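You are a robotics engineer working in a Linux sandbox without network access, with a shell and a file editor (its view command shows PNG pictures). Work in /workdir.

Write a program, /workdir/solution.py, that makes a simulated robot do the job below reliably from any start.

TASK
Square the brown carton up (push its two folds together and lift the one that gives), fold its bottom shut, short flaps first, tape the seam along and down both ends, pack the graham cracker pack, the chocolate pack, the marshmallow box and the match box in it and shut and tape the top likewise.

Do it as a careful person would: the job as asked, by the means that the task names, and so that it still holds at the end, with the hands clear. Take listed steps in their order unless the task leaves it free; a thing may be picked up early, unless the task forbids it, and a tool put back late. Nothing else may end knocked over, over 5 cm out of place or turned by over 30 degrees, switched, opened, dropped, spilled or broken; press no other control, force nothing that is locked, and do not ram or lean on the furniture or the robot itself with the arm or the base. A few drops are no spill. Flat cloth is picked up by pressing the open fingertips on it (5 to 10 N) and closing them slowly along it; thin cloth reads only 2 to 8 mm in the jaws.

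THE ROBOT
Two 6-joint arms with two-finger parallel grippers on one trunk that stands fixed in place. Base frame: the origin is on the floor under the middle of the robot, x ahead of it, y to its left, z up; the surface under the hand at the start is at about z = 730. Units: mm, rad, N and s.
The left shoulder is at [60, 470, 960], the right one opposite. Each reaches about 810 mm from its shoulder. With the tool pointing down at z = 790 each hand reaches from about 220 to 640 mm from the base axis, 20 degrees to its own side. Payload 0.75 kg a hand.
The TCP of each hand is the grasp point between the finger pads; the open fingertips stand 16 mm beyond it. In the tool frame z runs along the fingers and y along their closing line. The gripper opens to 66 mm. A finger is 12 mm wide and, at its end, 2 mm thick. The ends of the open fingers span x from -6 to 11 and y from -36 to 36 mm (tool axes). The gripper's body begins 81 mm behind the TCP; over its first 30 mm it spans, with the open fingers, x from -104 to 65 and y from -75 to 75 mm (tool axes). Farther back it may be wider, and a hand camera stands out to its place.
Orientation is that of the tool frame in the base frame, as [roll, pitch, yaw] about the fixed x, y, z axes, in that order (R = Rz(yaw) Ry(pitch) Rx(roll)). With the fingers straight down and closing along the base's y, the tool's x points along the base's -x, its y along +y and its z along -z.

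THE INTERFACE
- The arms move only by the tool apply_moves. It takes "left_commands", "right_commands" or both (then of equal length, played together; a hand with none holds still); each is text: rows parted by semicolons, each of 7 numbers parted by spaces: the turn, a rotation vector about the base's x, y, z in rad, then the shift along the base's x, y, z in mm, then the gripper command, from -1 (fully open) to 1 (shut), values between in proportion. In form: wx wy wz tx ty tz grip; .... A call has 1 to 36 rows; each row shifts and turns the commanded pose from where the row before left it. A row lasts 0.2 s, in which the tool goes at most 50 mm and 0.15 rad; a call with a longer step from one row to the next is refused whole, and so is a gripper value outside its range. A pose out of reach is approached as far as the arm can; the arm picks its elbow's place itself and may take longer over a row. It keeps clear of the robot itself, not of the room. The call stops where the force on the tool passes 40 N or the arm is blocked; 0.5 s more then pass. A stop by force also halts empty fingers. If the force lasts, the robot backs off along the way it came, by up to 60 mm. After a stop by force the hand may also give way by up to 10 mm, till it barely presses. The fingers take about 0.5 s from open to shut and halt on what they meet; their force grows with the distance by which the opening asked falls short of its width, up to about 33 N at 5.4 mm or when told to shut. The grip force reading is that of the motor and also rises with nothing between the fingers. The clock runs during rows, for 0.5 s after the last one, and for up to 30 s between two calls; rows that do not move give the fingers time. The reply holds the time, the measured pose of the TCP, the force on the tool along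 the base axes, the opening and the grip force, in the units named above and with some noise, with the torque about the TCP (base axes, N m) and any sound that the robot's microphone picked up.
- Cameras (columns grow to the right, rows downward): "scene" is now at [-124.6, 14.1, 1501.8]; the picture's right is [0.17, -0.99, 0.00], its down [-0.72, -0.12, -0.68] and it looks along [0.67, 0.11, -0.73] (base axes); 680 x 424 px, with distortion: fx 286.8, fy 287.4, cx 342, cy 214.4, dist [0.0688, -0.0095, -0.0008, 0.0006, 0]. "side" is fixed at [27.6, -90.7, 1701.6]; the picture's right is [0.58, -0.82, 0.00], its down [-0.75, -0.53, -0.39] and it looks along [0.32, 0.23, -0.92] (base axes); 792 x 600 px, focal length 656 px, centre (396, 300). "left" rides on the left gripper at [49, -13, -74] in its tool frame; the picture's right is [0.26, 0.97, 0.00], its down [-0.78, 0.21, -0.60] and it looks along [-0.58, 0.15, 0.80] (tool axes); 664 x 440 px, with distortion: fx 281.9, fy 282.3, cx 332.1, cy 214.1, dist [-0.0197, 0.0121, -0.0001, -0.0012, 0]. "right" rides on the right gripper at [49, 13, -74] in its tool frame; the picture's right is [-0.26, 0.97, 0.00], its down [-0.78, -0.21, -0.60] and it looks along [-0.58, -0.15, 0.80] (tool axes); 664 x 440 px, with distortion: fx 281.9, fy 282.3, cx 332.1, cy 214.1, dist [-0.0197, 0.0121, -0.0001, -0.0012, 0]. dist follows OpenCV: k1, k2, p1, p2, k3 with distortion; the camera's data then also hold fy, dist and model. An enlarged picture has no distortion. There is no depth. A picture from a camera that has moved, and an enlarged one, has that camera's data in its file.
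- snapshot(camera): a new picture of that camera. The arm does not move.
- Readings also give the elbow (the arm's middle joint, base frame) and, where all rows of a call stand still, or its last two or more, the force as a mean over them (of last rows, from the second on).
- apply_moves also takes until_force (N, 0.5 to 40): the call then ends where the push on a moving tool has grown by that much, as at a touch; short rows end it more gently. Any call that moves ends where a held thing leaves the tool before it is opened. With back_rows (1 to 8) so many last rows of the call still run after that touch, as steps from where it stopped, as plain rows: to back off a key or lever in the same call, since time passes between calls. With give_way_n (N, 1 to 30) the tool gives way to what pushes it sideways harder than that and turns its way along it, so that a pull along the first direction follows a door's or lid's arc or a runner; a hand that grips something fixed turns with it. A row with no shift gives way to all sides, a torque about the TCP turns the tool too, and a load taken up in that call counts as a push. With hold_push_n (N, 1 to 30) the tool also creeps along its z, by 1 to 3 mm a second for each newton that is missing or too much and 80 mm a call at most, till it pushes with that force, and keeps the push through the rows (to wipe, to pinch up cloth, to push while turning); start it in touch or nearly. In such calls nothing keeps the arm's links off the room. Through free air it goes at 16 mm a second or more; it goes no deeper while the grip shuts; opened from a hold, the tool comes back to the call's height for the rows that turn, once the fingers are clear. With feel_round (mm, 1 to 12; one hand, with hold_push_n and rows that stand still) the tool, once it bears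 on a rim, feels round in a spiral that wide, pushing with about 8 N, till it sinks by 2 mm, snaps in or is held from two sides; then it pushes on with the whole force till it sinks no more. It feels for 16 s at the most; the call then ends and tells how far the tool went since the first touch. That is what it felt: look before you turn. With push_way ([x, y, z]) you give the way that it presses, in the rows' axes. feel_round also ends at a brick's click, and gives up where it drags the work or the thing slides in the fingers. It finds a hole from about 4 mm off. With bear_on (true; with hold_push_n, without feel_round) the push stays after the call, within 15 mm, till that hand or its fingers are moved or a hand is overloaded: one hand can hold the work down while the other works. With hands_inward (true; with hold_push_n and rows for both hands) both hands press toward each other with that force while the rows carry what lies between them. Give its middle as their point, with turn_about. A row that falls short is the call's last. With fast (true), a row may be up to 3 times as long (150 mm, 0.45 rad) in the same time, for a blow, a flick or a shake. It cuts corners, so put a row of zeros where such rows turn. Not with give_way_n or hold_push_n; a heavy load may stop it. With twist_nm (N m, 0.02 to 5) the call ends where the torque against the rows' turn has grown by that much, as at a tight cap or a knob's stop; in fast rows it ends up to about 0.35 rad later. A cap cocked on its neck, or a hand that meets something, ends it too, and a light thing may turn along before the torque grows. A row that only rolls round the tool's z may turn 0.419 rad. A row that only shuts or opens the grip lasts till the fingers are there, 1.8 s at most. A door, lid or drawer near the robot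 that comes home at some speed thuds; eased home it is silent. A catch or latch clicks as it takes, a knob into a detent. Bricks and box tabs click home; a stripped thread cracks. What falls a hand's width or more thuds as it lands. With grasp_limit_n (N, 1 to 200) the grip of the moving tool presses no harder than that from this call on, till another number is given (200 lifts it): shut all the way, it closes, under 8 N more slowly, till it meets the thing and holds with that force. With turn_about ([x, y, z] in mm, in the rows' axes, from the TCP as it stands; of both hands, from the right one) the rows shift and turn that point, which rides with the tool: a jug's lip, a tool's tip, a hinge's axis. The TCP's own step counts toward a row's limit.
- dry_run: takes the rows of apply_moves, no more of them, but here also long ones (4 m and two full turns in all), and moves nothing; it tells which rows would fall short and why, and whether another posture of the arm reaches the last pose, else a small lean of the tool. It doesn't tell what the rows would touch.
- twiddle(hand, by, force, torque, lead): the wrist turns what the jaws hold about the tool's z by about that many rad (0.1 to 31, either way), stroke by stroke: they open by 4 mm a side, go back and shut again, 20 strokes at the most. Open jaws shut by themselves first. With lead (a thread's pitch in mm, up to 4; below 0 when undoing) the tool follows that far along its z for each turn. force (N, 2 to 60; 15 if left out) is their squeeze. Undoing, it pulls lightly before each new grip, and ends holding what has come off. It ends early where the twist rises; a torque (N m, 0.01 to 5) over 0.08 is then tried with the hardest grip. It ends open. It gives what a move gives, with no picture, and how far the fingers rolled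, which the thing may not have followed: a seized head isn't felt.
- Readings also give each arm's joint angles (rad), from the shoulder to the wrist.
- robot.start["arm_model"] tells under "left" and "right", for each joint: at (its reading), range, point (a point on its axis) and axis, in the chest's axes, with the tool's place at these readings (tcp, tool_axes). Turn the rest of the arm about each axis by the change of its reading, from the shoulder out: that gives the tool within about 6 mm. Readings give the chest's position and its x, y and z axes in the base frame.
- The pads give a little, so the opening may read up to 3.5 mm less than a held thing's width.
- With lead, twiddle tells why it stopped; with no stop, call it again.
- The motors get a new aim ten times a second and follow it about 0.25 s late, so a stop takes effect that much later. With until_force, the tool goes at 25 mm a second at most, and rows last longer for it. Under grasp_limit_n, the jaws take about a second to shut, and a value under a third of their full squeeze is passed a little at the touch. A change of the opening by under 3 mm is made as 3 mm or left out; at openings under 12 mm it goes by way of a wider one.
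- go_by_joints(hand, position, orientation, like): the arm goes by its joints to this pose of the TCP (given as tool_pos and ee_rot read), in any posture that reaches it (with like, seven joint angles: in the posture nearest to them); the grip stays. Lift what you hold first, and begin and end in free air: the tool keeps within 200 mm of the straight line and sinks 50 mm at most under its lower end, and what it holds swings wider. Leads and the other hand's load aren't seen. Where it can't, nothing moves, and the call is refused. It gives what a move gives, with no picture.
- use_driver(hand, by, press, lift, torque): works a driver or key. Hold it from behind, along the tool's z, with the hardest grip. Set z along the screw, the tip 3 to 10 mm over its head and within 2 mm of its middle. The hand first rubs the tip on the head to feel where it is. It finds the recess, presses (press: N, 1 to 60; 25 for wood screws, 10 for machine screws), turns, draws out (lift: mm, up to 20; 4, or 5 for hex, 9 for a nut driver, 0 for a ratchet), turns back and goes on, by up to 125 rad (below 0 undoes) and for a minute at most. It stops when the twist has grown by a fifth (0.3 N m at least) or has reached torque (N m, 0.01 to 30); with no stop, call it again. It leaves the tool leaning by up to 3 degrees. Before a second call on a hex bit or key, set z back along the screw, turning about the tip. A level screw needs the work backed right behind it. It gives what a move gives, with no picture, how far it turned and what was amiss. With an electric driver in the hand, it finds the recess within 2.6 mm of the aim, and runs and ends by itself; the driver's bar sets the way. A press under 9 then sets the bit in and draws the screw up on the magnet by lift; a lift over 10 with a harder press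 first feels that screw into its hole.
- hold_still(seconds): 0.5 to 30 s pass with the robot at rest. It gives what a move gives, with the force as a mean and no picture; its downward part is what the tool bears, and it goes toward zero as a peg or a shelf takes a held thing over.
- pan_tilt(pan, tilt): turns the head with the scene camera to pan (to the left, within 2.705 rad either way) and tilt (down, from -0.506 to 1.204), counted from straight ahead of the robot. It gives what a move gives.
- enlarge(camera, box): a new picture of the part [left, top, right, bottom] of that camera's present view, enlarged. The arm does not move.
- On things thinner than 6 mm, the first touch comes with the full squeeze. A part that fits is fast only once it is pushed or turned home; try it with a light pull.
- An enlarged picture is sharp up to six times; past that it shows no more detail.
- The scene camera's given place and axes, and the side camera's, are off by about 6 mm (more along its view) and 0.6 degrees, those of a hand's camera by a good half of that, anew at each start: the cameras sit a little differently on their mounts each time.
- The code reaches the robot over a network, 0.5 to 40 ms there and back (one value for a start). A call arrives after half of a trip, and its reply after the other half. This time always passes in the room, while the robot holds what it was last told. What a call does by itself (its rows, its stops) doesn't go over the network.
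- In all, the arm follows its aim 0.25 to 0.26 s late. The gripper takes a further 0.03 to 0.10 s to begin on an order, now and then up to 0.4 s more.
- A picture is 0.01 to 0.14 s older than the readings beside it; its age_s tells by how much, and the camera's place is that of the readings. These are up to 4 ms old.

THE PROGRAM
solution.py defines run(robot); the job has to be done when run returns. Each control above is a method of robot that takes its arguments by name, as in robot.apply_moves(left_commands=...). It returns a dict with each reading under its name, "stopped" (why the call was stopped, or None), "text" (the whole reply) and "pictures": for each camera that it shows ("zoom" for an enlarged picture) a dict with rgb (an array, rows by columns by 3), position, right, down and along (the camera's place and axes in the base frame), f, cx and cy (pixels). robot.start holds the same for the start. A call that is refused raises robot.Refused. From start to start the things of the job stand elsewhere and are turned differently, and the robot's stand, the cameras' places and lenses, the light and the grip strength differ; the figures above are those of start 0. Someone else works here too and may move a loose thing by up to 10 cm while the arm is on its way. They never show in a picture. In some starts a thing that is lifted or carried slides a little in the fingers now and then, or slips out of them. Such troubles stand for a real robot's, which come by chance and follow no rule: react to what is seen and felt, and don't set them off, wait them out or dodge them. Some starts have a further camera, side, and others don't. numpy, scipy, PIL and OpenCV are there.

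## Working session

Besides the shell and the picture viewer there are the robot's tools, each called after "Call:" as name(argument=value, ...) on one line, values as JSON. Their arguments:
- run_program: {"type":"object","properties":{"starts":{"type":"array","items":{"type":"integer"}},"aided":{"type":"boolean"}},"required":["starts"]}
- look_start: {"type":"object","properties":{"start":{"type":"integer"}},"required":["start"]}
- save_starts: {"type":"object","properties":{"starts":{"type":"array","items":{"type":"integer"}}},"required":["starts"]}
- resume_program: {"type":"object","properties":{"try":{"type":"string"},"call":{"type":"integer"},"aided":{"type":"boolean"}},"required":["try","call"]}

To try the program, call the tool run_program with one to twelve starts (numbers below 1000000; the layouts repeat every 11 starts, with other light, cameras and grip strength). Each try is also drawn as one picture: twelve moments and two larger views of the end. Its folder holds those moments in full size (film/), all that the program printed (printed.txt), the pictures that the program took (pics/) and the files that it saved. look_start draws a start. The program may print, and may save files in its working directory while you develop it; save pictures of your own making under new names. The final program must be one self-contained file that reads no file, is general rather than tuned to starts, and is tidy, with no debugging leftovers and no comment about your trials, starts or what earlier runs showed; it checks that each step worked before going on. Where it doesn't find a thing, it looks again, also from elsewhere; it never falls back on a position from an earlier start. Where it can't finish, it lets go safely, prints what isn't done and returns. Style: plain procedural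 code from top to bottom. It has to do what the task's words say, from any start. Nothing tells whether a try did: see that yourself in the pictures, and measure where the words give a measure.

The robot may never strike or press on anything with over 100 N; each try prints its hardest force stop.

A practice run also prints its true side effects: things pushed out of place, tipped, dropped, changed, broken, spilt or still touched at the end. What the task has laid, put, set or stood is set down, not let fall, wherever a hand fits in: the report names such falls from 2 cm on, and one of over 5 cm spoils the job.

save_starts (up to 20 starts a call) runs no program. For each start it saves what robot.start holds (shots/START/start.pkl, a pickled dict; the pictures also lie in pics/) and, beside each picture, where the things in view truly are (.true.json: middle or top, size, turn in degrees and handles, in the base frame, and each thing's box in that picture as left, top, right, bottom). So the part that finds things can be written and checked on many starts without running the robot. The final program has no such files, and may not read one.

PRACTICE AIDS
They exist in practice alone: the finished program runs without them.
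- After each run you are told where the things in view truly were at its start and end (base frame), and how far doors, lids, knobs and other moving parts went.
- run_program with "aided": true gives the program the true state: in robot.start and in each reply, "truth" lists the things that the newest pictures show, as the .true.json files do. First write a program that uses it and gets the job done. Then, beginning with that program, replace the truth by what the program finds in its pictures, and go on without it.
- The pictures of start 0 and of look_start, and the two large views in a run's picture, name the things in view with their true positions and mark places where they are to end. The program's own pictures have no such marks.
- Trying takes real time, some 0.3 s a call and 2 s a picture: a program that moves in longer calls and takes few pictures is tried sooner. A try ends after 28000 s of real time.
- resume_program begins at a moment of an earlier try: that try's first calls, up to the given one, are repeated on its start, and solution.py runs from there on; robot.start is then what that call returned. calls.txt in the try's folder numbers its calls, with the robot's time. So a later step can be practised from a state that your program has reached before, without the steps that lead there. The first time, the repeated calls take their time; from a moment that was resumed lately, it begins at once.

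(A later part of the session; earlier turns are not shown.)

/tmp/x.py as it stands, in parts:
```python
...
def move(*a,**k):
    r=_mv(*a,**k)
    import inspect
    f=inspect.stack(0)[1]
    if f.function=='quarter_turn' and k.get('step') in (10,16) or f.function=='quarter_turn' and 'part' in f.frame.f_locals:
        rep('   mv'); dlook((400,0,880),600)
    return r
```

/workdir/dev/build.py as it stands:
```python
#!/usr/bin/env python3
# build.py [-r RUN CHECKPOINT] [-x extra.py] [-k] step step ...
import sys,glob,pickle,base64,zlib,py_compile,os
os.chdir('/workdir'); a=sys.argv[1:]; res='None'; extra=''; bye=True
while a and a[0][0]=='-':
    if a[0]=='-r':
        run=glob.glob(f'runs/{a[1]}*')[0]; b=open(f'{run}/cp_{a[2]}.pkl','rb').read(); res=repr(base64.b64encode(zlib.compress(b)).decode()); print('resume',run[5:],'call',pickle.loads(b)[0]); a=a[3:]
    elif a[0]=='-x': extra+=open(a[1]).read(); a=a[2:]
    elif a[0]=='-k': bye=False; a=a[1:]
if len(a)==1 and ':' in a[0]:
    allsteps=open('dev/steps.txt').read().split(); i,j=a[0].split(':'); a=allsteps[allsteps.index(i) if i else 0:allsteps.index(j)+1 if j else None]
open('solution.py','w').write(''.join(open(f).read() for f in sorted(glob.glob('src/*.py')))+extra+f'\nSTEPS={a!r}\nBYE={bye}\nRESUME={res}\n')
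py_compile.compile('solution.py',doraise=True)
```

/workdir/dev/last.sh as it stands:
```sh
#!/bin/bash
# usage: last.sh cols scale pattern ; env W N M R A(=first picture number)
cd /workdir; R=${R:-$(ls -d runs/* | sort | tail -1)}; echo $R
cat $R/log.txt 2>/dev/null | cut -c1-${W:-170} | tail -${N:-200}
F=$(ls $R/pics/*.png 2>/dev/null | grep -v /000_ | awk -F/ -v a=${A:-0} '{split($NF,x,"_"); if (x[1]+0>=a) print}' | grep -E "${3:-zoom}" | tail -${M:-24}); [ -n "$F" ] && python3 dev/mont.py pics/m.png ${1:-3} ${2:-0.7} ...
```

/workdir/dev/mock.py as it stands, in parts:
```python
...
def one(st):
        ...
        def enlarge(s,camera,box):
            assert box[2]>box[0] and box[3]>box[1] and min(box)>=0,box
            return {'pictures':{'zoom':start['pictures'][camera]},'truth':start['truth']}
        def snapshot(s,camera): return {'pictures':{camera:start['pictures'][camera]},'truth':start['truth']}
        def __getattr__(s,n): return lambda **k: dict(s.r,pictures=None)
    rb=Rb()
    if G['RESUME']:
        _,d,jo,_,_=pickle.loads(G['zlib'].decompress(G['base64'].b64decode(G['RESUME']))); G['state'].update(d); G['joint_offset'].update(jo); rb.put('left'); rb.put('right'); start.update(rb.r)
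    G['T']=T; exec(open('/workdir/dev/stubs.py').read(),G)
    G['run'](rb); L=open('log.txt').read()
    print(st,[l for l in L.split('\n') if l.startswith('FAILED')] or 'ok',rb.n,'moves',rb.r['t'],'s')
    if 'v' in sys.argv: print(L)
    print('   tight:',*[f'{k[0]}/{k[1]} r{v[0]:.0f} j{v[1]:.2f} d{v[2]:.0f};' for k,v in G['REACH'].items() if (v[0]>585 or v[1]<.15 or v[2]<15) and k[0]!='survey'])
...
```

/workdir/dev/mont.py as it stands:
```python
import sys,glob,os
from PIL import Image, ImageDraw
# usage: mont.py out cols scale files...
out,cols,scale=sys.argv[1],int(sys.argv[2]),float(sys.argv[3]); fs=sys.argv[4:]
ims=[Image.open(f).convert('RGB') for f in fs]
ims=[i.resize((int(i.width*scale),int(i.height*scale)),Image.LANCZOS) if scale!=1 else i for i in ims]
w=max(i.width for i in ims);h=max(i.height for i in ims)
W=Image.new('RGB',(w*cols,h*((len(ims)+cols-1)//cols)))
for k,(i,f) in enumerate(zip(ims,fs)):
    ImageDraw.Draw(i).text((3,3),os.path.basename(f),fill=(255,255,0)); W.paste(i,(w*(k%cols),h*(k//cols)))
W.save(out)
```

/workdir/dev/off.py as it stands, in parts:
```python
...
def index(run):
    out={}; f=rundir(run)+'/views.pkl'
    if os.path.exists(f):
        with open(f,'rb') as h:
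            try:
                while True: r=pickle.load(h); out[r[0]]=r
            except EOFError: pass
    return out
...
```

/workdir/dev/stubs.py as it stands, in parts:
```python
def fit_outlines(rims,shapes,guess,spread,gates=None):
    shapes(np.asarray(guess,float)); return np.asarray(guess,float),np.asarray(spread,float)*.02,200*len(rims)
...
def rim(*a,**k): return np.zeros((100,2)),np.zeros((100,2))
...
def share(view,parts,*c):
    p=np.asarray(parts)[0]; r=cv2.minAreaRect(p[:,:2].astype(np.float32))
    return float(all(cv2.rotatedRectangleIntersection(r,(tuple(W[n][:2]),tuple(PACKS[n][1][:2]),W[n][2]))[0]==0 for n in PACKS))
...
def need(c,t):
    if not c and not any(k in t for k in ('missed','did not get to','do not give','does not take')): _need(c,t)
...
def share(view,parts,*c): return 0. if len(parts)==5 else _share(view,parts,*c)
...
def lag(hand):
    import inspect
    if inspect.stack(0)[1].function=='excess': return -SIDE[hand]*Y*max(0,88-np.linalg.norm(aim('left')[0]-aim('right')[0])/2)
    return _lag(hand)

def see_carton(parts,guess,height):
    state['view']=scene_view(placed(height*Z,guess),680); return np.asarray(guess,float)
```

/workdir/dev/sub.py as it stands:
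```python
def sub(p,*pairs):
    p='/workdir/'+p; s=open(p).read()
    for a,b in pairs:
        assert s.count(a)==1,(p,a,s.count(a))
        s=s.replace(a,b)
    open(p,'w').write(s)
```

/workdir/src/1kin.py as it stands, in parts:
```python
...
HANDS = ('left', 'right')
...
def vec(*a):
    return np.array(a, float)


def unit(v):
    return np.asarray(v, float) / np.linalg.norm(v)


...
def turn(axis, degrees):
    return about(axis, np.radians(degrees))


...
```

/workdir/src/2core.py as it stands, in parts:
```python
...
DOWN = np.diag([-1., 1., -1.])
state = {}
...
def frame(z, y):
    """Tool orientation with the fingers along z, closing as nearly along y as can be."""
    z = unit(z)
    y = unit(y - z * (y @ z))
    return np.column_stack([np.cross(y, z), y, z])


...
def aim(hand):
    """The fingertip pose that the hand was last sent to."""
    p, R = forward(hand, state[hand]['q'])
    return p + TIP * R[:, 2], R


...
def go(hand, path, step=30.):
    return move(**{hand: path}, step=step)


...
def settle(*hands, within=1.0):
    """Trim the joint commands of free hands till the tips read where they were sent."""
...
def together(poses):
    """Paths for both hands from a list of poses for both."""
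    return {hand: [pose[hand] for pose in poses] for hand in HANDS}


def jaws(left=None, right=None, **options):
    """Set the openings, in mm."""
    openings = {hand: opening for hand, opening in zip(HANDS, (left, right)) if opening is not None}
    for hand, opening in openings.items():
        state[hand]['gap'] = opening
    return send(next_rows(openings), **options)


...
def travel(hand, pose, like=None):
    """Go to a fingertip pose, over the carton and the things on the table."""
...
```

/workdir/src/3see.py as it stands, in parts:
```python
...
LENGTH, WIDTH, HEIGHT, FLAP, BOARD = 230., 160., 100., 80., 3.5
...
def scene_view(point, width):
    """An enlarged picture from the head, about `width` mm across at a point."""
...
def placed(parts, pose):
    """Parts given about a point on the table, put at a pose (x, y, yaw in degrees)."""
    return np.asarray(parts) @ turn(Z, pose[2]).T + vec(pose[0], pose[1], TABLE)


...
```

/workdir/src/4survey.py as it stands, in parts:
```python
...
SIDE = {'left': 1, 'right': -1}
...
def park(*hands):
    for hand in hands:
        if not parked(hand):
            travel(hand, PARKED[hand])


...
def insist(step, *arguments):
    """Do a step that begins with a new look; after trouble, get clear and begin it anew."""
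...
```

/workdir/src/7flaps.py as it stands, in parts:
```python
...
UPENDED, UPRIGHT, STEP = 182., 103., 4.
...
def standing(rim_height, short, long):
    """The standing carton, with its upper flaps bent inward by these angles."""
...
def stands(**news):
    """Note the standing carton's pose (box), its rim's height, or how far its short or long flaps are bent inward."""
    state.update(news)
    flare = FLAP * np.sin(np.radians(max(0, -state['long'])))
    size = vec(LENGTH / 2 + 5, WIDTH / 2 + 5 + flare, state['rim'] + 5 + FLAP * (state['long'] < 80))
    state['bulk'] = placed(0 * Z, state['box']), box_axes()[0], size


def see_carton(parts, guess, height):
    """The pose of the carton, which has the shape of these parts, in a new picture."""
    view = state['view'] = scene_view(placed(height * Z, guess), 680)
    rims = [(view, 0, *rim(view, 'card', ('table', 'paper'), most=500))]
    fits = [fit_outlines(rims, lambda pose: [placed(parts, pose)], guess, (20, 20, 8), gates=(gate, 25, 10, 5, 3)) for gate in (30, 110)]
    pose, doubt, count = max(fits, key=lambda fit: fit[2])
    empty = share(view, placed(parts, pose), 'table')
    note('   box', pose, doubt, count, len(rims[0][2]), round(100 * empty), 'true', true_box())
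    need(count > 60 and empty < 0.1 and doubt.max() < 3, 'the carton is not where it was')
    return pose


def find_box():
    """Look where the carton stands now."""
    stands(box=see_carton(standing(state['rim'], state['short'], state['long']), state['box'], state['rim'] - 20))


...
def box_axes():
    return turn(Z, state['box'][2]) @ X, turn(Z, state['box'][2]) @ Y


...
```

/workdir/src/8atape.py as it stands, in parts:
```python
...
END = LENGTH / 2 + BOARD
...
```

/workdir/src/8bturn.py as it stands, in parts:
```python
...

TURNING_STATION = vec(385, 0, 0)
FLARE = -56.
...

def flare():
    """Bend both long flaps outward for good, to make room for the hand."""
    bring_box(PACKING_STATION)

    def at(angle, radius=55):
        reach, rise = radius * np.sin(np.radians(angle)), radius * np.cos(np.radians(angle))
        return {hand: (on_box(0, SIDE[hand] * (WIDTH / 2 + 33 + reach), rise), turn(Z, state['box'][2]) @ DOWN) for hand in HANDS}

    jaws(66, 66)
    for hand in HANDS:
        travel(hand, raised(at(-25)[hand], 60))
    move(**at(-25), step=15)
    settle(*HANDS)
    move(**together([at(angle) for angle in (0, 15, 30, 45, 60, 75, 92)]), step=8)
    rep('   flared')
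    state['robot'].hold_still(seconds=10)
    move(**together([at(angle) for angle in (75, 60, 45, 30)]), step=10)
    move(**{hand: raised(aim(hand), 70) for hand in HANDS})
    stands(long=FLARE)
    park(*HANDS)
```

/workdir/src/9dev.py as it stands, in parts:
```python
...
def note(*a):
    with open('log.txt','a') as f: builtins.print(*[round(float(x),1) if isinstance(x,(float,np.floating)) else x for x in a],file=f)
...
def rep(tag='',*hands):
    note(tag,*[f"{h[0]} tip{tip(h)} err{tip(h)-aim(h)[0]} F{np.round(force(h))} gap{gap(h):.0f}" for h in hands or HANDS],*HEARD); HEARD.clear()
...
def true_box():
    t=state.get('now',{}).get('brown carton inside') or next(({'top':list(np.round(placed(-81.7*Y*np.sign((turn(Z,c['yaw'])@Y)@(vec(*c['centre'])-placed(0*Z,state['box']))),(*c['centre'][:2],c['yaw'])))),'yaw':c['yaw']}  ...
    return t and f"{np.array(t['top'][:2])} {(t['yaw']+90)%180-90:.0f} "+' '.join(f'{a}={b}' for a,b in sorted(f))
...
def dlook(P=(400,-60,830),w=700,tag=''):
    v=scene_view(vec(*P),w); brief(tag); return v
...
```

```bash
cd /workdir; python3 - <<'E'
exec(open('dev/sub.py').read())
s=open('src/8bturn.py').read()
head=s[:s.index('TURNING_STATION =')]; tail=s[s.index('def flare():'):]
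new='''ON_END_STATION, UPRIGHT_STATION = vec(375, -15, 0), vec(375, -35, -5)
FLARE = -56.


def on_end():
    """The carton on one end, with its mouth toward the robot."""
    return [np.asarray(part) @ turn(Y, -90).T + vec(90, 0, END) for part in standing(UPRIGHT, 0, 0)]


def tip_over():
    """Clamp the long walls near one end between the backs of the shut fingers, and lift: the carton swings onto the other end."""
    start = np.r_[placed(-75 * X, state['box'])[:2], state['box'][2]]

    def clamping(part, half, clearance=0):
        pose, angle = start + (ON_END_STATION + 30 * X - start) * part, np.pi / 2 * part
        side = turn(Z, pose[2]) @ Y
        back = turn(side, 90 * part - 50) @ Z
        height = (UPENDED - 58) * np.cos(angle) + (END + 75) * np.sin(angle) + clearance
        return {hand: (placed(vec(0, SIDE[hand] * half, height), pose), frame(-back - 0.445 * SIDE[hand] * side, -side)) for hand in HANDS}

    def excess():
        return (lag('right') - lag('left')) @ unit(aim('left')[0] - aim('right')[0]) - 14

    jaws(0, 0)
    for hand in HANDS:
        travel(hand, clamping(0, 130)[hand])
    move(**clamping(0, 98), step=15)
    settle(*HANDS)
    half = 94
    while excess() < 0:
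        half -= 2
        need(half > 66 and move(**clamping(0, half), step=4), 'the hands do not get hold of the carton')
    for part in np.linspace(0, 1, 7)[1:]:
        move(**clamping(part, half, 16), step=12)
        note('   part', part, half, excess()); LOOK()
        need(excess() > -10, 'the carton slipped from the hands')
        half += np.clip(excess(), -6, 6) / 2
    move(**clamping(1, half, -4), step=4); LOOK()
    move(**together([clamping(1, 105), clamping(1, 135)]), step=8)
    state['box'] = ON_END_STATION


def set_upright():
    """Pinch the right long flap of the carton on end, and lift: the carton swings onto its bottom."""
    start = np.r_[placed(-60 * X, state['box'])[:2], state['box'][2]]

    def pinching(part, clearance=0, off=0):
        pose, angle = start + (UPRIGHT_STATION + 25 * X - start) * part, np.pi / 2 * part
        R = turn(Z, pose[2]) @ turn(Y, 90 * part - 68) @ DOWN
        height = (END + 25) * np.cos(angle) + 151 * np.sin(angle) + clearance
        return placed(vec(0, -WIDTH / 2 - BOARD / 2, height), pose) - off * R[:, 2], R

    jaws(right=56)
    travel('right', pinching(0, off=65))
    go('right', pinching(0), step=15)
    settle('right')
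    jaws(right=0)
    rep('   pinched', 'right'); LOOK()
    for part in np.linspace(0, 1, 5)[1:]: go('right', pinching(part, 25), step=12); LOOK()
    go('right', pinching(1), step=6)
    settle('right', within=2); LOOK()
    jaws(right=40)
    go('right', pinching(1, off=70), step=15)
    state['box'] = UPRIGHT_STATION


def turn_further():
    """See how the carton stands, and give it its next quarter turn; False once it is upright."""
    stance, pose = see_carton([standing(UPENDED, 90, 90), on_end(), standing(UPRIGHT, 0, 0)], 110)
    if stance == 2:
        stands(box=pose, rim=UPRIGHT, short=0, long=0)
        return False
    stands(box=pose)
    if stance == 1:
        state['bulk'] = *state['bulk'][:2], vec(95, WIDTH / 2 + 5, 2 * END)
    (tip_over, set_upright)[stance]()
    state['bulk'] = placed(0 * Z, state['box']), box_axes()[0], vec(END, WIDTH / 2 + 5, 2 * END - 50 * stance)
    park(*HANDS)
    return True


def turn_over():
    need(not all(insist(turn_further) for _ in range(6)), 'the carton does not turn over')


'''
open('src/8bturn.py','w').write(head+new+tail)
sub('src/7flaps.py',('''def see_carton(parts, guess, height):
    """The pose of the carton, which has the shape of these parts, in a new picture."""
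    view = state['view'] = scene_view(placed(height * Z, guess), 680)
    rims = [(view, 0, *rim(view, 'card', ('table', 'paper'), most=500))]
    fits = [fit_outlines(rims, lambda pose: [placed(parts, pose)], guess, (20, 20, 8), gates=(gate, 25, 10, 5, 3)) for gate in (30, 110)]
    pose, doubt, count = max(fits, key=lambda fit: fit[2])
    empty = share(view, placed(parts, pose), 'table')
    note('   box', pose, doubt, count, len(rims[0][2]), round(100 * empty), 'true', true_box())
    need(count > 60 and empty < 0.1 and doubt.max() < 3, 'the carton is not where it was')
    return pose
''','''def see_carton(shapes, height):
    """Which of these shapes the standing carton has in a new picture, and its pose."""
    view = state['view'] = scene_view(placed(height * Z, state['box']), 680)
    rims = [(view, 0, *rim(view, 'card', ('table', 'paper'), most=500))]
    fits = [(*fit_outlines(rims, lambda pose: [placed(parts, pose)], state['box'], (20, 20, 8), gates=(gate, 25, 10, 5, 3)), k)
            for k, parts in enumerate(shapes) for gate in (30, 110)]
    pose, doubt, count, shape = max(fits, key=lambda fit: fit[2])
    empty = share(view, placed(shapes[shape], pose), 'table')
    note('   box', pose, doubt, [fit[2] for fit in fits], len(rims[0][2]), round(100 * empty), 'true', true_box())
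    need(count > 60 and empty < 0.1 and doubt.max() < 3, 'the carton is not where it was')
    return shape, pose
'''),("""see_carton(standing(state['rim'], state['short'], state['long']), state['box'], state['rim'] - 20))""","""see_carton([standing(state['rim'], state['short'], state['long'])], state['rim'] - 20)[1])"""))
sub('dev/stubs.py',('''def see_carton(parts,guess,height):
    state['view']=scene_view(placed(height*Z,guess),680); return np.asarray(guess,float)''','''def see_carton(shapes,height):
    state['view']=scene_view(placed(height*Z,state['box']),680)
    if len(shapes)>1: seen['stance']=seen.get('stance',-1)+1
    return (seen['stance'] if len(shapes)>1 else 0),np.asarray(state['box'],float)'''))
open('src/9dev.py','a').write('''def LOOK(): rep('   mv'); dlook((400,-60,850),700)
''')
E
python3 dev/build.py -r 093_start11 tape_seam turn_over; python3 -W ignore dev/mock.py 0 v q | cut -c1-170 | grep -v "^   mv\|^   T"
```

```text
resume 093_start11 call 572
0 ok 36 moves 83.8 s
== turn_over call 572 t 0.0
       tip_over ('l', 361, [-1.21, 0.4, 2.06, 2.03, 0.43, 0.44])
       tip_over ('r', 181, [1.36, 0.02, 2.73, -1.8, 0.8, -0.14])
       tip_over ('l', 389, [-1.26, 0.46, 1.94, 1.87, 0.44, 0.59]) ('r', 213, [1.36, 0.09, 2.62, -1.75, 0.79, -0.2])
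       tip_over ('l', 394, [-1.26, 0.47, 1.92, 1.84, 0.44, 0.62]) ('r', 219, [1.36, 0.1, 2.6, -1.74, 0.79, -0.22])
       tip_over ('l', 396, [-1.27, 0.47, 1.91, 1.83, 0.44, 0.63]) ('r', 221, [1.36, 0.11, 2.59, -1.74, 0.79, -0.22])
       tip_over ('l', 397, [-1.27, 0.48, 1.91, 1.82, 0.44, 0.64]) ('r', 223, [1.36, 0.11, 2.58, -1.74, 0.79, -0.22])
       tip_over ('l', 399, [-1.27, 0.48, 1.9, 1.8, 0.44, 0.65]) ('r', 225, [1.36, 0.12, 2.58, -1.74, 0.78, -0.23])
       tip_over ('l', 401, [-1.27, 0.49, 1.89, 1.79, 0.44, 0.66]) ('r', 227, [1.36, 0.12, 2.57, -1.73, 0.78, -0.23])
       tip_over ('l', 403, [-1.27, 0.49, 1.88, 1.78, 0.44, 0.67]) ('r', 229, [1.36, 0.12, 2.56, -1.73, 0.78, -0.24])
       tip_over ('l', 404, [-1.28, 0.49, 1.88, 1.77, 0.44, 0.67]) ('r', 231, [1.36, 0.13, 2.56, -1.73, 0.78, -0.24])
       tip_over ('l', 432, [-1.16, 0.33, 1.75, 0.55, 0.42, 1.85]) ('r', 279, [1.12, -0.13, 2.38, -1.01, 0.48, -1.16])
   part 0.2 80 1.8
       tip_over ('l', 470, [-1.03, 0.32, 1.56, -0.02, 0.72, 2.34]) ('r', 342, [0.92, -0.12, 2.14, -0.13, 0.59, -2.08])
   part 0.3 80.9 0.1
       tip_over ('l', 508, [-0.9, 0.39, 1.35, -0.26, 1.06, 2.45]) ('r', 406, [0.76, 0.01, 1.87, 0.26, 0.9, -2.43])
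   part 0.5 80.9 0.1
       tip_over ('l', 540, [-0.78, 0.51, 1.14, -0.43, 1.35, 2.45]) ('r', 465, [0.65, 0.22, 1.59, 0.45, 1.21, -2.52])
   part 0.7 81.0 0.0
       tip_over ('l', 564, [-0.68, 0.67, 0.94, -0.59, 1.6, 2.41]) ('r', 518, [0.59, 0.47, 1.29, 0.59, 1.49, -2.51])
   part 0.8 81.0 0.0
       tip_over ('l', 583, [-0.59, 0.87, 0.75, -0.75, 1.8, 2.33]) ('r', 567, [0.55, 0.79, 0.92, 0.73, 1.77, -2.42])
   part 1.0 81.0 0.0
       tip_over ('l', 579, [-0.59, 0.88, 0.8, -0.74, 1.75, 2.37]) ('r', 563, [0.55, 0.8, 0.96, 0.72, 1.73, -2.45])
       tip_over ('l', 552, [-0.51, 0.74, 1.05, -0.71, 1.73, 2.5]) ('r', 538, [0.46, 0.69, 1.15, 0.68, 1.72, -2.57])
       turn_further ('l', 369, [0.24, -0.51, 2.03, 0.0, 1.62, 0.24])
       turn_further ('r', 369, [-0.24, -0.51, 2.03, 0.0, 1.62, -0.24])
       set_upright ('r', 374, [1.58, 0.43, 2.01, -1.31, 1.29, 2.4])
       set_upright ('r', 377, [1.42, 0.5, 1.99, -1.44, 1.18, 2.44])
   pinched r tip[315.  -96.7 873.5] err[ 0. -0. -0.] F[-0. -0. -0.] gap0
       set_upright ('r', 414, [1.26, 0.23, 1.83, -0.92, 1.03, 1.76])
       set_upright ('r', 468, [1.05, 0.25, 1.57, -0.39, 1.16, 1.22])
       set_upright ('r', 517, [0.86, 0.43, 1.29, -0.01, 1.42, 0.92])
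       set_upright ('r', 559, [0.7, 0.72, 0.99, 0.27, 1.71, 0.78])
       set_upright ('r', 553, [0.7, 0.74, 1.04, 0.27, 1.64, 0.77])
       set_upright ('r', 588, [0.66, 0.82, 0.68, 0.28, 1.92, 0.81])
       turn_further ('r', 369, [-0.24, -0.51, 2.03, 0.0, 1.62, -0.24])
== end call 624 t 83.8

   tight: tip_over/l r583 j0.32 d6; tip_over/r r567 j0.35 d6; set_upright/r r588 j0.25 d15;
```

Call:
resume_program(try="093_start11", call=572, aided=true)

```text
start 11: the program ran to its end; ended at 983 s after 2 calls; force stops 0; side effects: none; picture: runs/095_start11/film.png
truly, at the start (base frame, mm): brown carton middle [384.0, -29.0, 732.0], turned -94.0 degrees; graham cracker pack middle [295.0, 337.0, 750.0], turned -72.0 degrees; brown carton inside top [340.0, -26.0, 813.0], turned -94.0 degrees; chocolate pack middle [383.0, 172.0, 743.0], turned -79.0 degrees; marshmallow box middle [476.0, 308.0, 751.0], turned -150.0 degrees; match box middle [539.0, 140.0, 743.0], turned 140.0 degrees; brown carton front bottom flap middle [293.0, -23.0, 732.0], turned to 0.0 degrees (shut 90.0, open 0.0); brown carton left bottom flap middle [299.0, 12.0, 738.0], turned to 0.0 degrees (shut 90.0, open 0.0); brown carton back bottom flap middle [282.0, -182.0, 741.0], turned to 0.0 degrees (shut 90.0, open 0.0); brown carton left wall middle [386.0, 6.0, 738.0], turned to 2.0 degrees (shut 90.0, open 0.0); brown carton back wall middle [373.0, -188.0, 741.0], turned to 178.0 degrees (shut 90.0, open 0.0); brown carton left top flap middle [474.0, 0.0, 738.0], turned to 0.0 degrees (shut 90.0, open 0.0); brown carton front top flap middle [475.0, -35.0, 732.0], turned to 0.0 degrees (shut 90.0, open 0.0); brown carton back top flap middle [464.0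, -195.0, 741.0], turned to 0.0 degrees (shut 90.0, open 0.0)
truly, at the end (base frame, mm): brown carton middle [379.0, -50.0, 861.0], turned 168.0 degrees; graham cracker pack middle [295.0, 337.0, 750.0], turned -72.0 degrees; brown carton inside top [362.0, -130.0, 906.0], turned 168.0 degrees; chocolate pack middle [398.0, 387.0, 743.0], turned -90.0 degrees; marshmallow box middle [476.0, 308.0, 751.0], turned -150.0 degrees; match box middle [543.0, 226.0, 743.0], turned -179.0 degrees; brown carton back wall middle [344.0, -210.0, 861.0], turned to 90.6 degrees (shut 90.0, open 0.0); red tape gun middle [469.0, -465.0, 759.0], turned 55.0 degrees; brown carton back bottom flap middle [352.0, -170.0, 912.0], turned to 90.3 degrees (shut 90.0, open 0.0); brown carton back top flap middle [344.0, -209.0, 770.0], turned to 1.5 degrees (shut 90.0, open 0.0); brown carton right bottom flap middle [287.0, -115.0, 908.0], turned to 90.0 degrees (shut 90.0, open 0.0); brown carton left bottom flap middle [436.0, -145.0, 908.0], turned to 90.0 degrees (shut 90.0, open 0.0)
truly, parts that move: brown carton front bottom flap turns from 90 (shut) to 0 (open) degrees: 0 at the start, 0 to 0 on the way, 0 at the end; brown carton left bottom flap turns from 90 (shut) to 0 (open) degrees: 0 at the start, 0 to 90 on the way, 90 at the end; brown carton back bottom flap turns from 90 (shut) to 0 (open) degrees: 0 at the start, 0 to 90.3 on the way, 90.3 at the end; brown carton left wall turns from 90 (shut) to 0 (open) degrees: 2 at the start, 2 to 2 on the way, 2 at the end; brown carton back wall turns from 90 (shut) to 0 (open) degrees: 178 at the start, 90.6 to 178 on the way, 90.6 at the end; brown carton left top flap turns from 90 (shut) to 0 (open) degrees: 0 at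 the start, 0 to 0 on the way, 0 at the end; brown carton front top flap turns from 90 (shut) to 0 (open) degrees: 0 at the start, 0 to 0 on the way, 0 at the end; brown carton back top flap turns from 90 (shut) to 0 (open) degrees: 0 at the start, 0 to 1.5 on the way, 1.5 at the end
```

```bash
cd /workdir; W=190 M=16 dev/last.sh 4 0.55
```

```text
runs/095_start11
== turn_over call 572 t 980.0
   box [ 363.7 -127.3  -11.9] [0.5 0.4 0.3] [165, 165, 87, 85, 170, 170] 444 1 true [ 362. -130.] -12 bbf=90 lbf=90 rbf=90
== end call 573 t 980.0
```

View /workdir/pics/m.png

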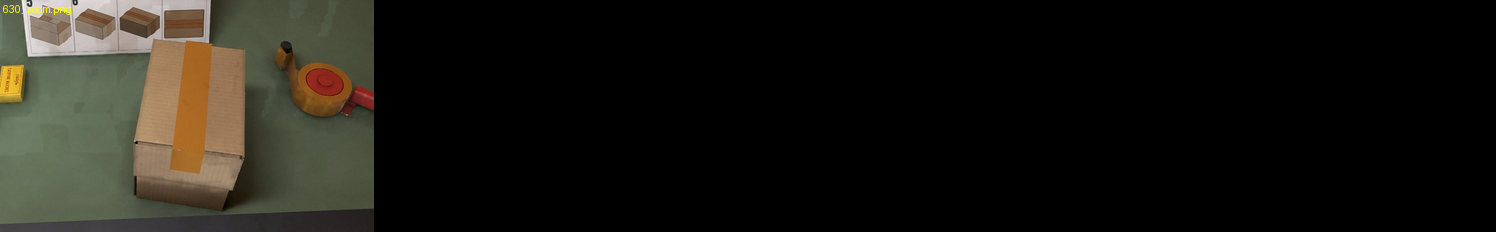

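```bash
cd /workdir; python3 - <<'E'
exec(open('dev/sub.py').read())
s=open('src/8bturn.py').read()
a=s.index('def turn_further'); b=s.index('def flare')
s=s[:a]+'''def turn_over():
    insist(tip_over)
    insist(set_upright)
    stands(rim=UPRIGHT, short=0, long=0)


'''+s[b:]
a=s.index('def on_end'); b=s.index('def tip_over')
s=s[:a]+'''def on_end():
    """Get clear, and see whether the carton stands on one end, with its mouth toward the robot."""
    park(*HANDS)
    parts = standing(UPRIGHT, 0, 0)
    tipped, pose = see_carton([parts, [np.asarray(part) @ turn(Y, -90).T + vec(90, 0, END) for part in parts]], 110)
    stands(box=pose)
    if tipped:
        state['bulk'] = *state['bulk'][:2], vec(95, WIDTH / 2 + 5, 2 * END)
    return tipped


'''+s[b:]
open('src/8bturn.py','w').write(s)
sub('src/8bturn.py',('''other end."""
    start''','''other end."""
    if on_end():
        return
    start'''),('''    state['box'] = ON_END_STATION
''','''    stands(box=ON_END_STATION)
    state['bulk'] = *state['bulk'][:2], vec(95, WIDTH / 2 + 5, 2 * END)
    need(on_end(), 'the carton did not tip over')
'''),('''onto its bottom."""
''','''onto its bottom."""
    if not on_end():
        return
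'''),('''    state['box'] = UPRIGHT_STATION
''','''    stands(box=UPRIGHT_STATION)
    need(not on_end(), 'the carton did not come upright')
'''))
sub('dev/stubs.py',("return (seen['stance'] if len(shapes)>1 else 0)","return ([0,1,1,0][seen['stance']] if len(shapes)>1 else 0)"))
E
python3 dev/build.py -r 093_start11 tape_seam turn_over; python3 -W ignore dev/mock.py 0
```

```text
resume 093_start11 call 572
0 ok 36 moves 83.8 s
   tight: tip_over/l r583 j0.32 d6; tip_over/r r567 j0.35 d6; set_upright/r r588 j0.25 d15;
```

Call:
resume_program(try="093_start11", call=572, aided=true)

```text
start 11: the program ran to its end; ended at 1084 s after 71 calls; force stops 0; side effects: none; picture: runs/096_start11/film.png
truly, at the start (base frame, mm): brown carton middle [384.0, -29.0, 732.0], turned -94.0 degrees; graham cracker pack middle [295.0, 337.0, 750.0], turned -72.0 degrees; brown carton inside top [340.0, -26.0, 813.0], turned -94.0 degrees; chocolate pack middle [383.0, 172.0, 743.0], turned -79.0 degrees; marshmallow box middle [476.0, 308.0, 751.0], turned -150.0 degrees; match box middle [539.0, 140.0, 743.0], turned 140.0 degrees; brown carton front bottom flap middle [293.0, -23.0, 732.0], turned to 0.0 degrees (shut 90.0, open 0.0); brown carton left bottom flap middle [299.0, 12.0, 738.0], turned to 0.0 degrees (shut 90.0, open 0.0); brown carton back bottom flap middle [282.0, -182.0, 741.0], turned to 0.0 degrees (shut 90.0, open 0.0); brown carton left wall middle [386.0, 6.0, 738.0], turned to 2.0 degrees (shut 90.0, open 0.0); brown carton back wall middle [373.0, -188.0, 741.0], turned to 178.0 degrees (shut 90.0, open 0.0); brown carton left top flap middle [474.0, 0.0, 738.0], turned to 0.0 degrees (shut 90.0, open 0.0); brown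 carton front top flap middle [475.0, -35.0, 732.0], turned to 0.0 degrees (shut 90.0, open 0.0); brown carton back top flap middle [464.0, -195.0, 741.0], turned to 0.0 degrees (shut 90.0, open 0.0)
truly, at the end (base frame, mm): brown carton middle [374.0, 44.0, 782.0], turned -5.0 degrees; graham cracker pack middle [295.0, 337.0, 750.0], turned -72.0 degrees; brown carton inside top [368.0, -37.0, 738.0], turned -5.0 degrees; chocolate pack middle [398.0, 387.0, 743.0], turned -90.0 degrees; marshmallow box middle [476.0, 308.0, 751.0], turned -150.0 degrees; match box middle [543.0, 226.0, 743.0], turned -179.0 degrees; red tape gun middle [469.0, -465.0, 759.0], turned 55.0 degrees
truly, parts that move: brown carton front bottom flap turns from 90 (shut) to 0 (open) degrees: 0 at the start, 0 to 90.3 on the way, 90.2 at the end; brown carton left bottom flap turns from 90 (shut) to 0 (open) degrees: 0 at the start, 0 to 90 on the way, 90 at the end; brown carton back bottom flap turns from 90 (shut) to 0 (open) degrees: 0 at the start, 0 to 90.3 on the way, 90.2 at the end; brown carton left wall turns from 90 (shut) to 0 (open) degrees: 2 at the start, 2 to 89.4 on the way, 89.4 at the end; brown carton back wall turns from 90 (shut) to 0 (open) degrees: 178 at the start, 90.6 to 178 on the way, 90.6 at the end; brown carton left top flap turns from 90 (shut) to 0 (open) degrees: 0 at the start, 0 to 0.1 on the way, 0.1 at the end; brown carton front top flap turns from 90 (shut) to 0 (open) degrees: 0 at the start, 0 to 0.5 on the way, 0.5 at the end; brown carton back top flap turns from 90 (shut) to 0 (open) degrees: 0 at the start, -2.1 to 1.5 on the way, 1.5 at the end
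```

```bash
cd /workdir; W=150 M=20 dev/last.sh 5 0.5 | grep -v "^   T"
```

```text
runs/096_start11
== turn_over call 572 t 980.0
   box [ 363.7 -127.3  -11.9] [0.5 0.4 0.3] [170, 170, 87, 85] 444 1 true [ 362. -130.] -12 bbf=90 lbf=90 rbf=90
   STOP ["right hand out of reach, approached as far as the arm can: row 28 (row 28: the arm would meet the robot's body; short by 13.0 mm and 0.07 ra
   STOP ["right hand out of reach, approached as far as the arm can: row 1 (row 1: the arm would meet the robot's body; short by 9.0 mm and 0.017 rad)
   part 0.2 78 0.9
   mv l tip[332.  -10.1 911. ] err[ 9.1  8.8 -4.8] F[ 1. 10. -4.] gap0 r tip[ 299.  -177.8  912.4] err[ 3.  -5.3 -3.4] F[-2. -8. -3.] gap0
   part 0.3 78.4 -1.0
   mv l tip[345.2   5.3 943.5] err[ 5.8  7.2 -6.6] F[-3. 13. -2.] gap0 r tip[ 319.2 -162.6  945.4] err[ 1.4 -5.3 -4.7] F[ -4. -11.  -1.] gap0
   part 0.5 77.9 -0.5
   mv l tip[361.5  21.7 965.1] err[ 5.7  7.6 -5.4] F[-4. 12. -2.] gap0 r tip[ 342.3 -146.5  966.9] err[ 2.6 -5.6 -3.7] F[-4. -9. -1.] gap0
   part 0.7 77.7 0.1
   mv l tip[377.5  37.2 970.7] err[ 5.4  7.  -4.9] F[-5. 12. -2.] gap0 r tip[ 365.2 -131.8  972.1] err[ 3.8 -7.  -3.5] F[ -4. -10.  -1.] gap0
   part 0.8 77.7 -0.1
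   mv l tip[394.2  53.5 960.1] err[ 5.7  7.  -4.9] F[-7. 11.  1.] gap0 r tip[ 388.1 -115.6  962.2] err[ 4.9 -6.8 -2.8] F[ -5. -10.  -1.] gap0
   part 1.0 77.6 -0.2
   mv l tip[409.9  69.8 936. ] err[ 4.9  7.1 -3.5] F[-10.  10.   0.] gap0 r tip[409.7 -99.3 937.3] err[ 4.7 -6.7 -2.2] F[ -8. -10.  -0.] gap0
   mv l tip[410.   69.5 917.4] err[ 5.   7.  -2.1] F[2. 4. 4.] gap0 r tip[ 408.5 -100.2  919. ] err[ 3.5 -7.6 -0.5] F[ 1. -6.  4.] gap0
   box [369.1 -18.2   1.1] [0.5 0.4 0.4] [135, 118, 231, 231] 471 1 true [454. -19.] -89 
   box [369.2 -18.4   1. ] [0.5 0.4 0.4] [118, 118, 212, 212] 471 1 true [454. -19.] -89 
   pinched r tip[ 309.8 -101.4  874.1] err[-0.9 -0.2  0.6] F[ 0. -0.  0.] gap2
   mv l tip[ 258.8  521.4 1048.3] err[-1.2  1.4 -1.7] F[ 1. -1.  0.] gap0 r tip[ 309.8 -101.4  874.1] err[-0.9 -0.2  0.6] F[ 0. -0.  0.] gap2
   mv l tip[ 258.9  521.4 1048.4] err[-1.1  1.4 -1.6] F[2. 0. 0.] gap0 r tip[ 330.9 -104.9  943.7] err[-0.3  0.2 -1.7] F[-1.  0. -4.] gap2
   mv l tip[ 258.8  521.5 1048.5] err[-1.2  1.5 -1.5] F[ 2.  0. -0.] gap0 r tip[ 350.8 -108.3  960.7] err[-1.   0.7 -2.5] F[-2. -4. -3.] gap2
   mv l tip[ 258.7  521.8 1048.5] err[-1.3  1.8 -1.5] F[1. 0. 1.] gap0 r tip[ 372.5 -111.6  946.7] err[ 0.2  1.1 -2.8] F[-4. -5. -2.] gap2
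   mv l tip[ 258.6  521.7 1048.5] err[-1.4  1.7 -1.5] F[1. 2. 1.] gap0 r tip[ 393.4 -116.2  905.3] err[ 0.5  0.2 -0.7] F[-6. -6. -1.] gap2
   mv l tip[ 258.5  521.6 1048.5] err[-1.5  1.6 -1.5] F[ 1. -0. -0.] gap0 r tip[ 394.2 -115.2  884.5] err[1.4 1.3 3.5] F[ 2. -4. 26.] gap3
   box [371.1 -34.8  -4.4] [0.6 0.4 0.3] [215, 215, 105, 105] 452 1 true [368. -37.] -5 
== end call 642 t 1080.8
```

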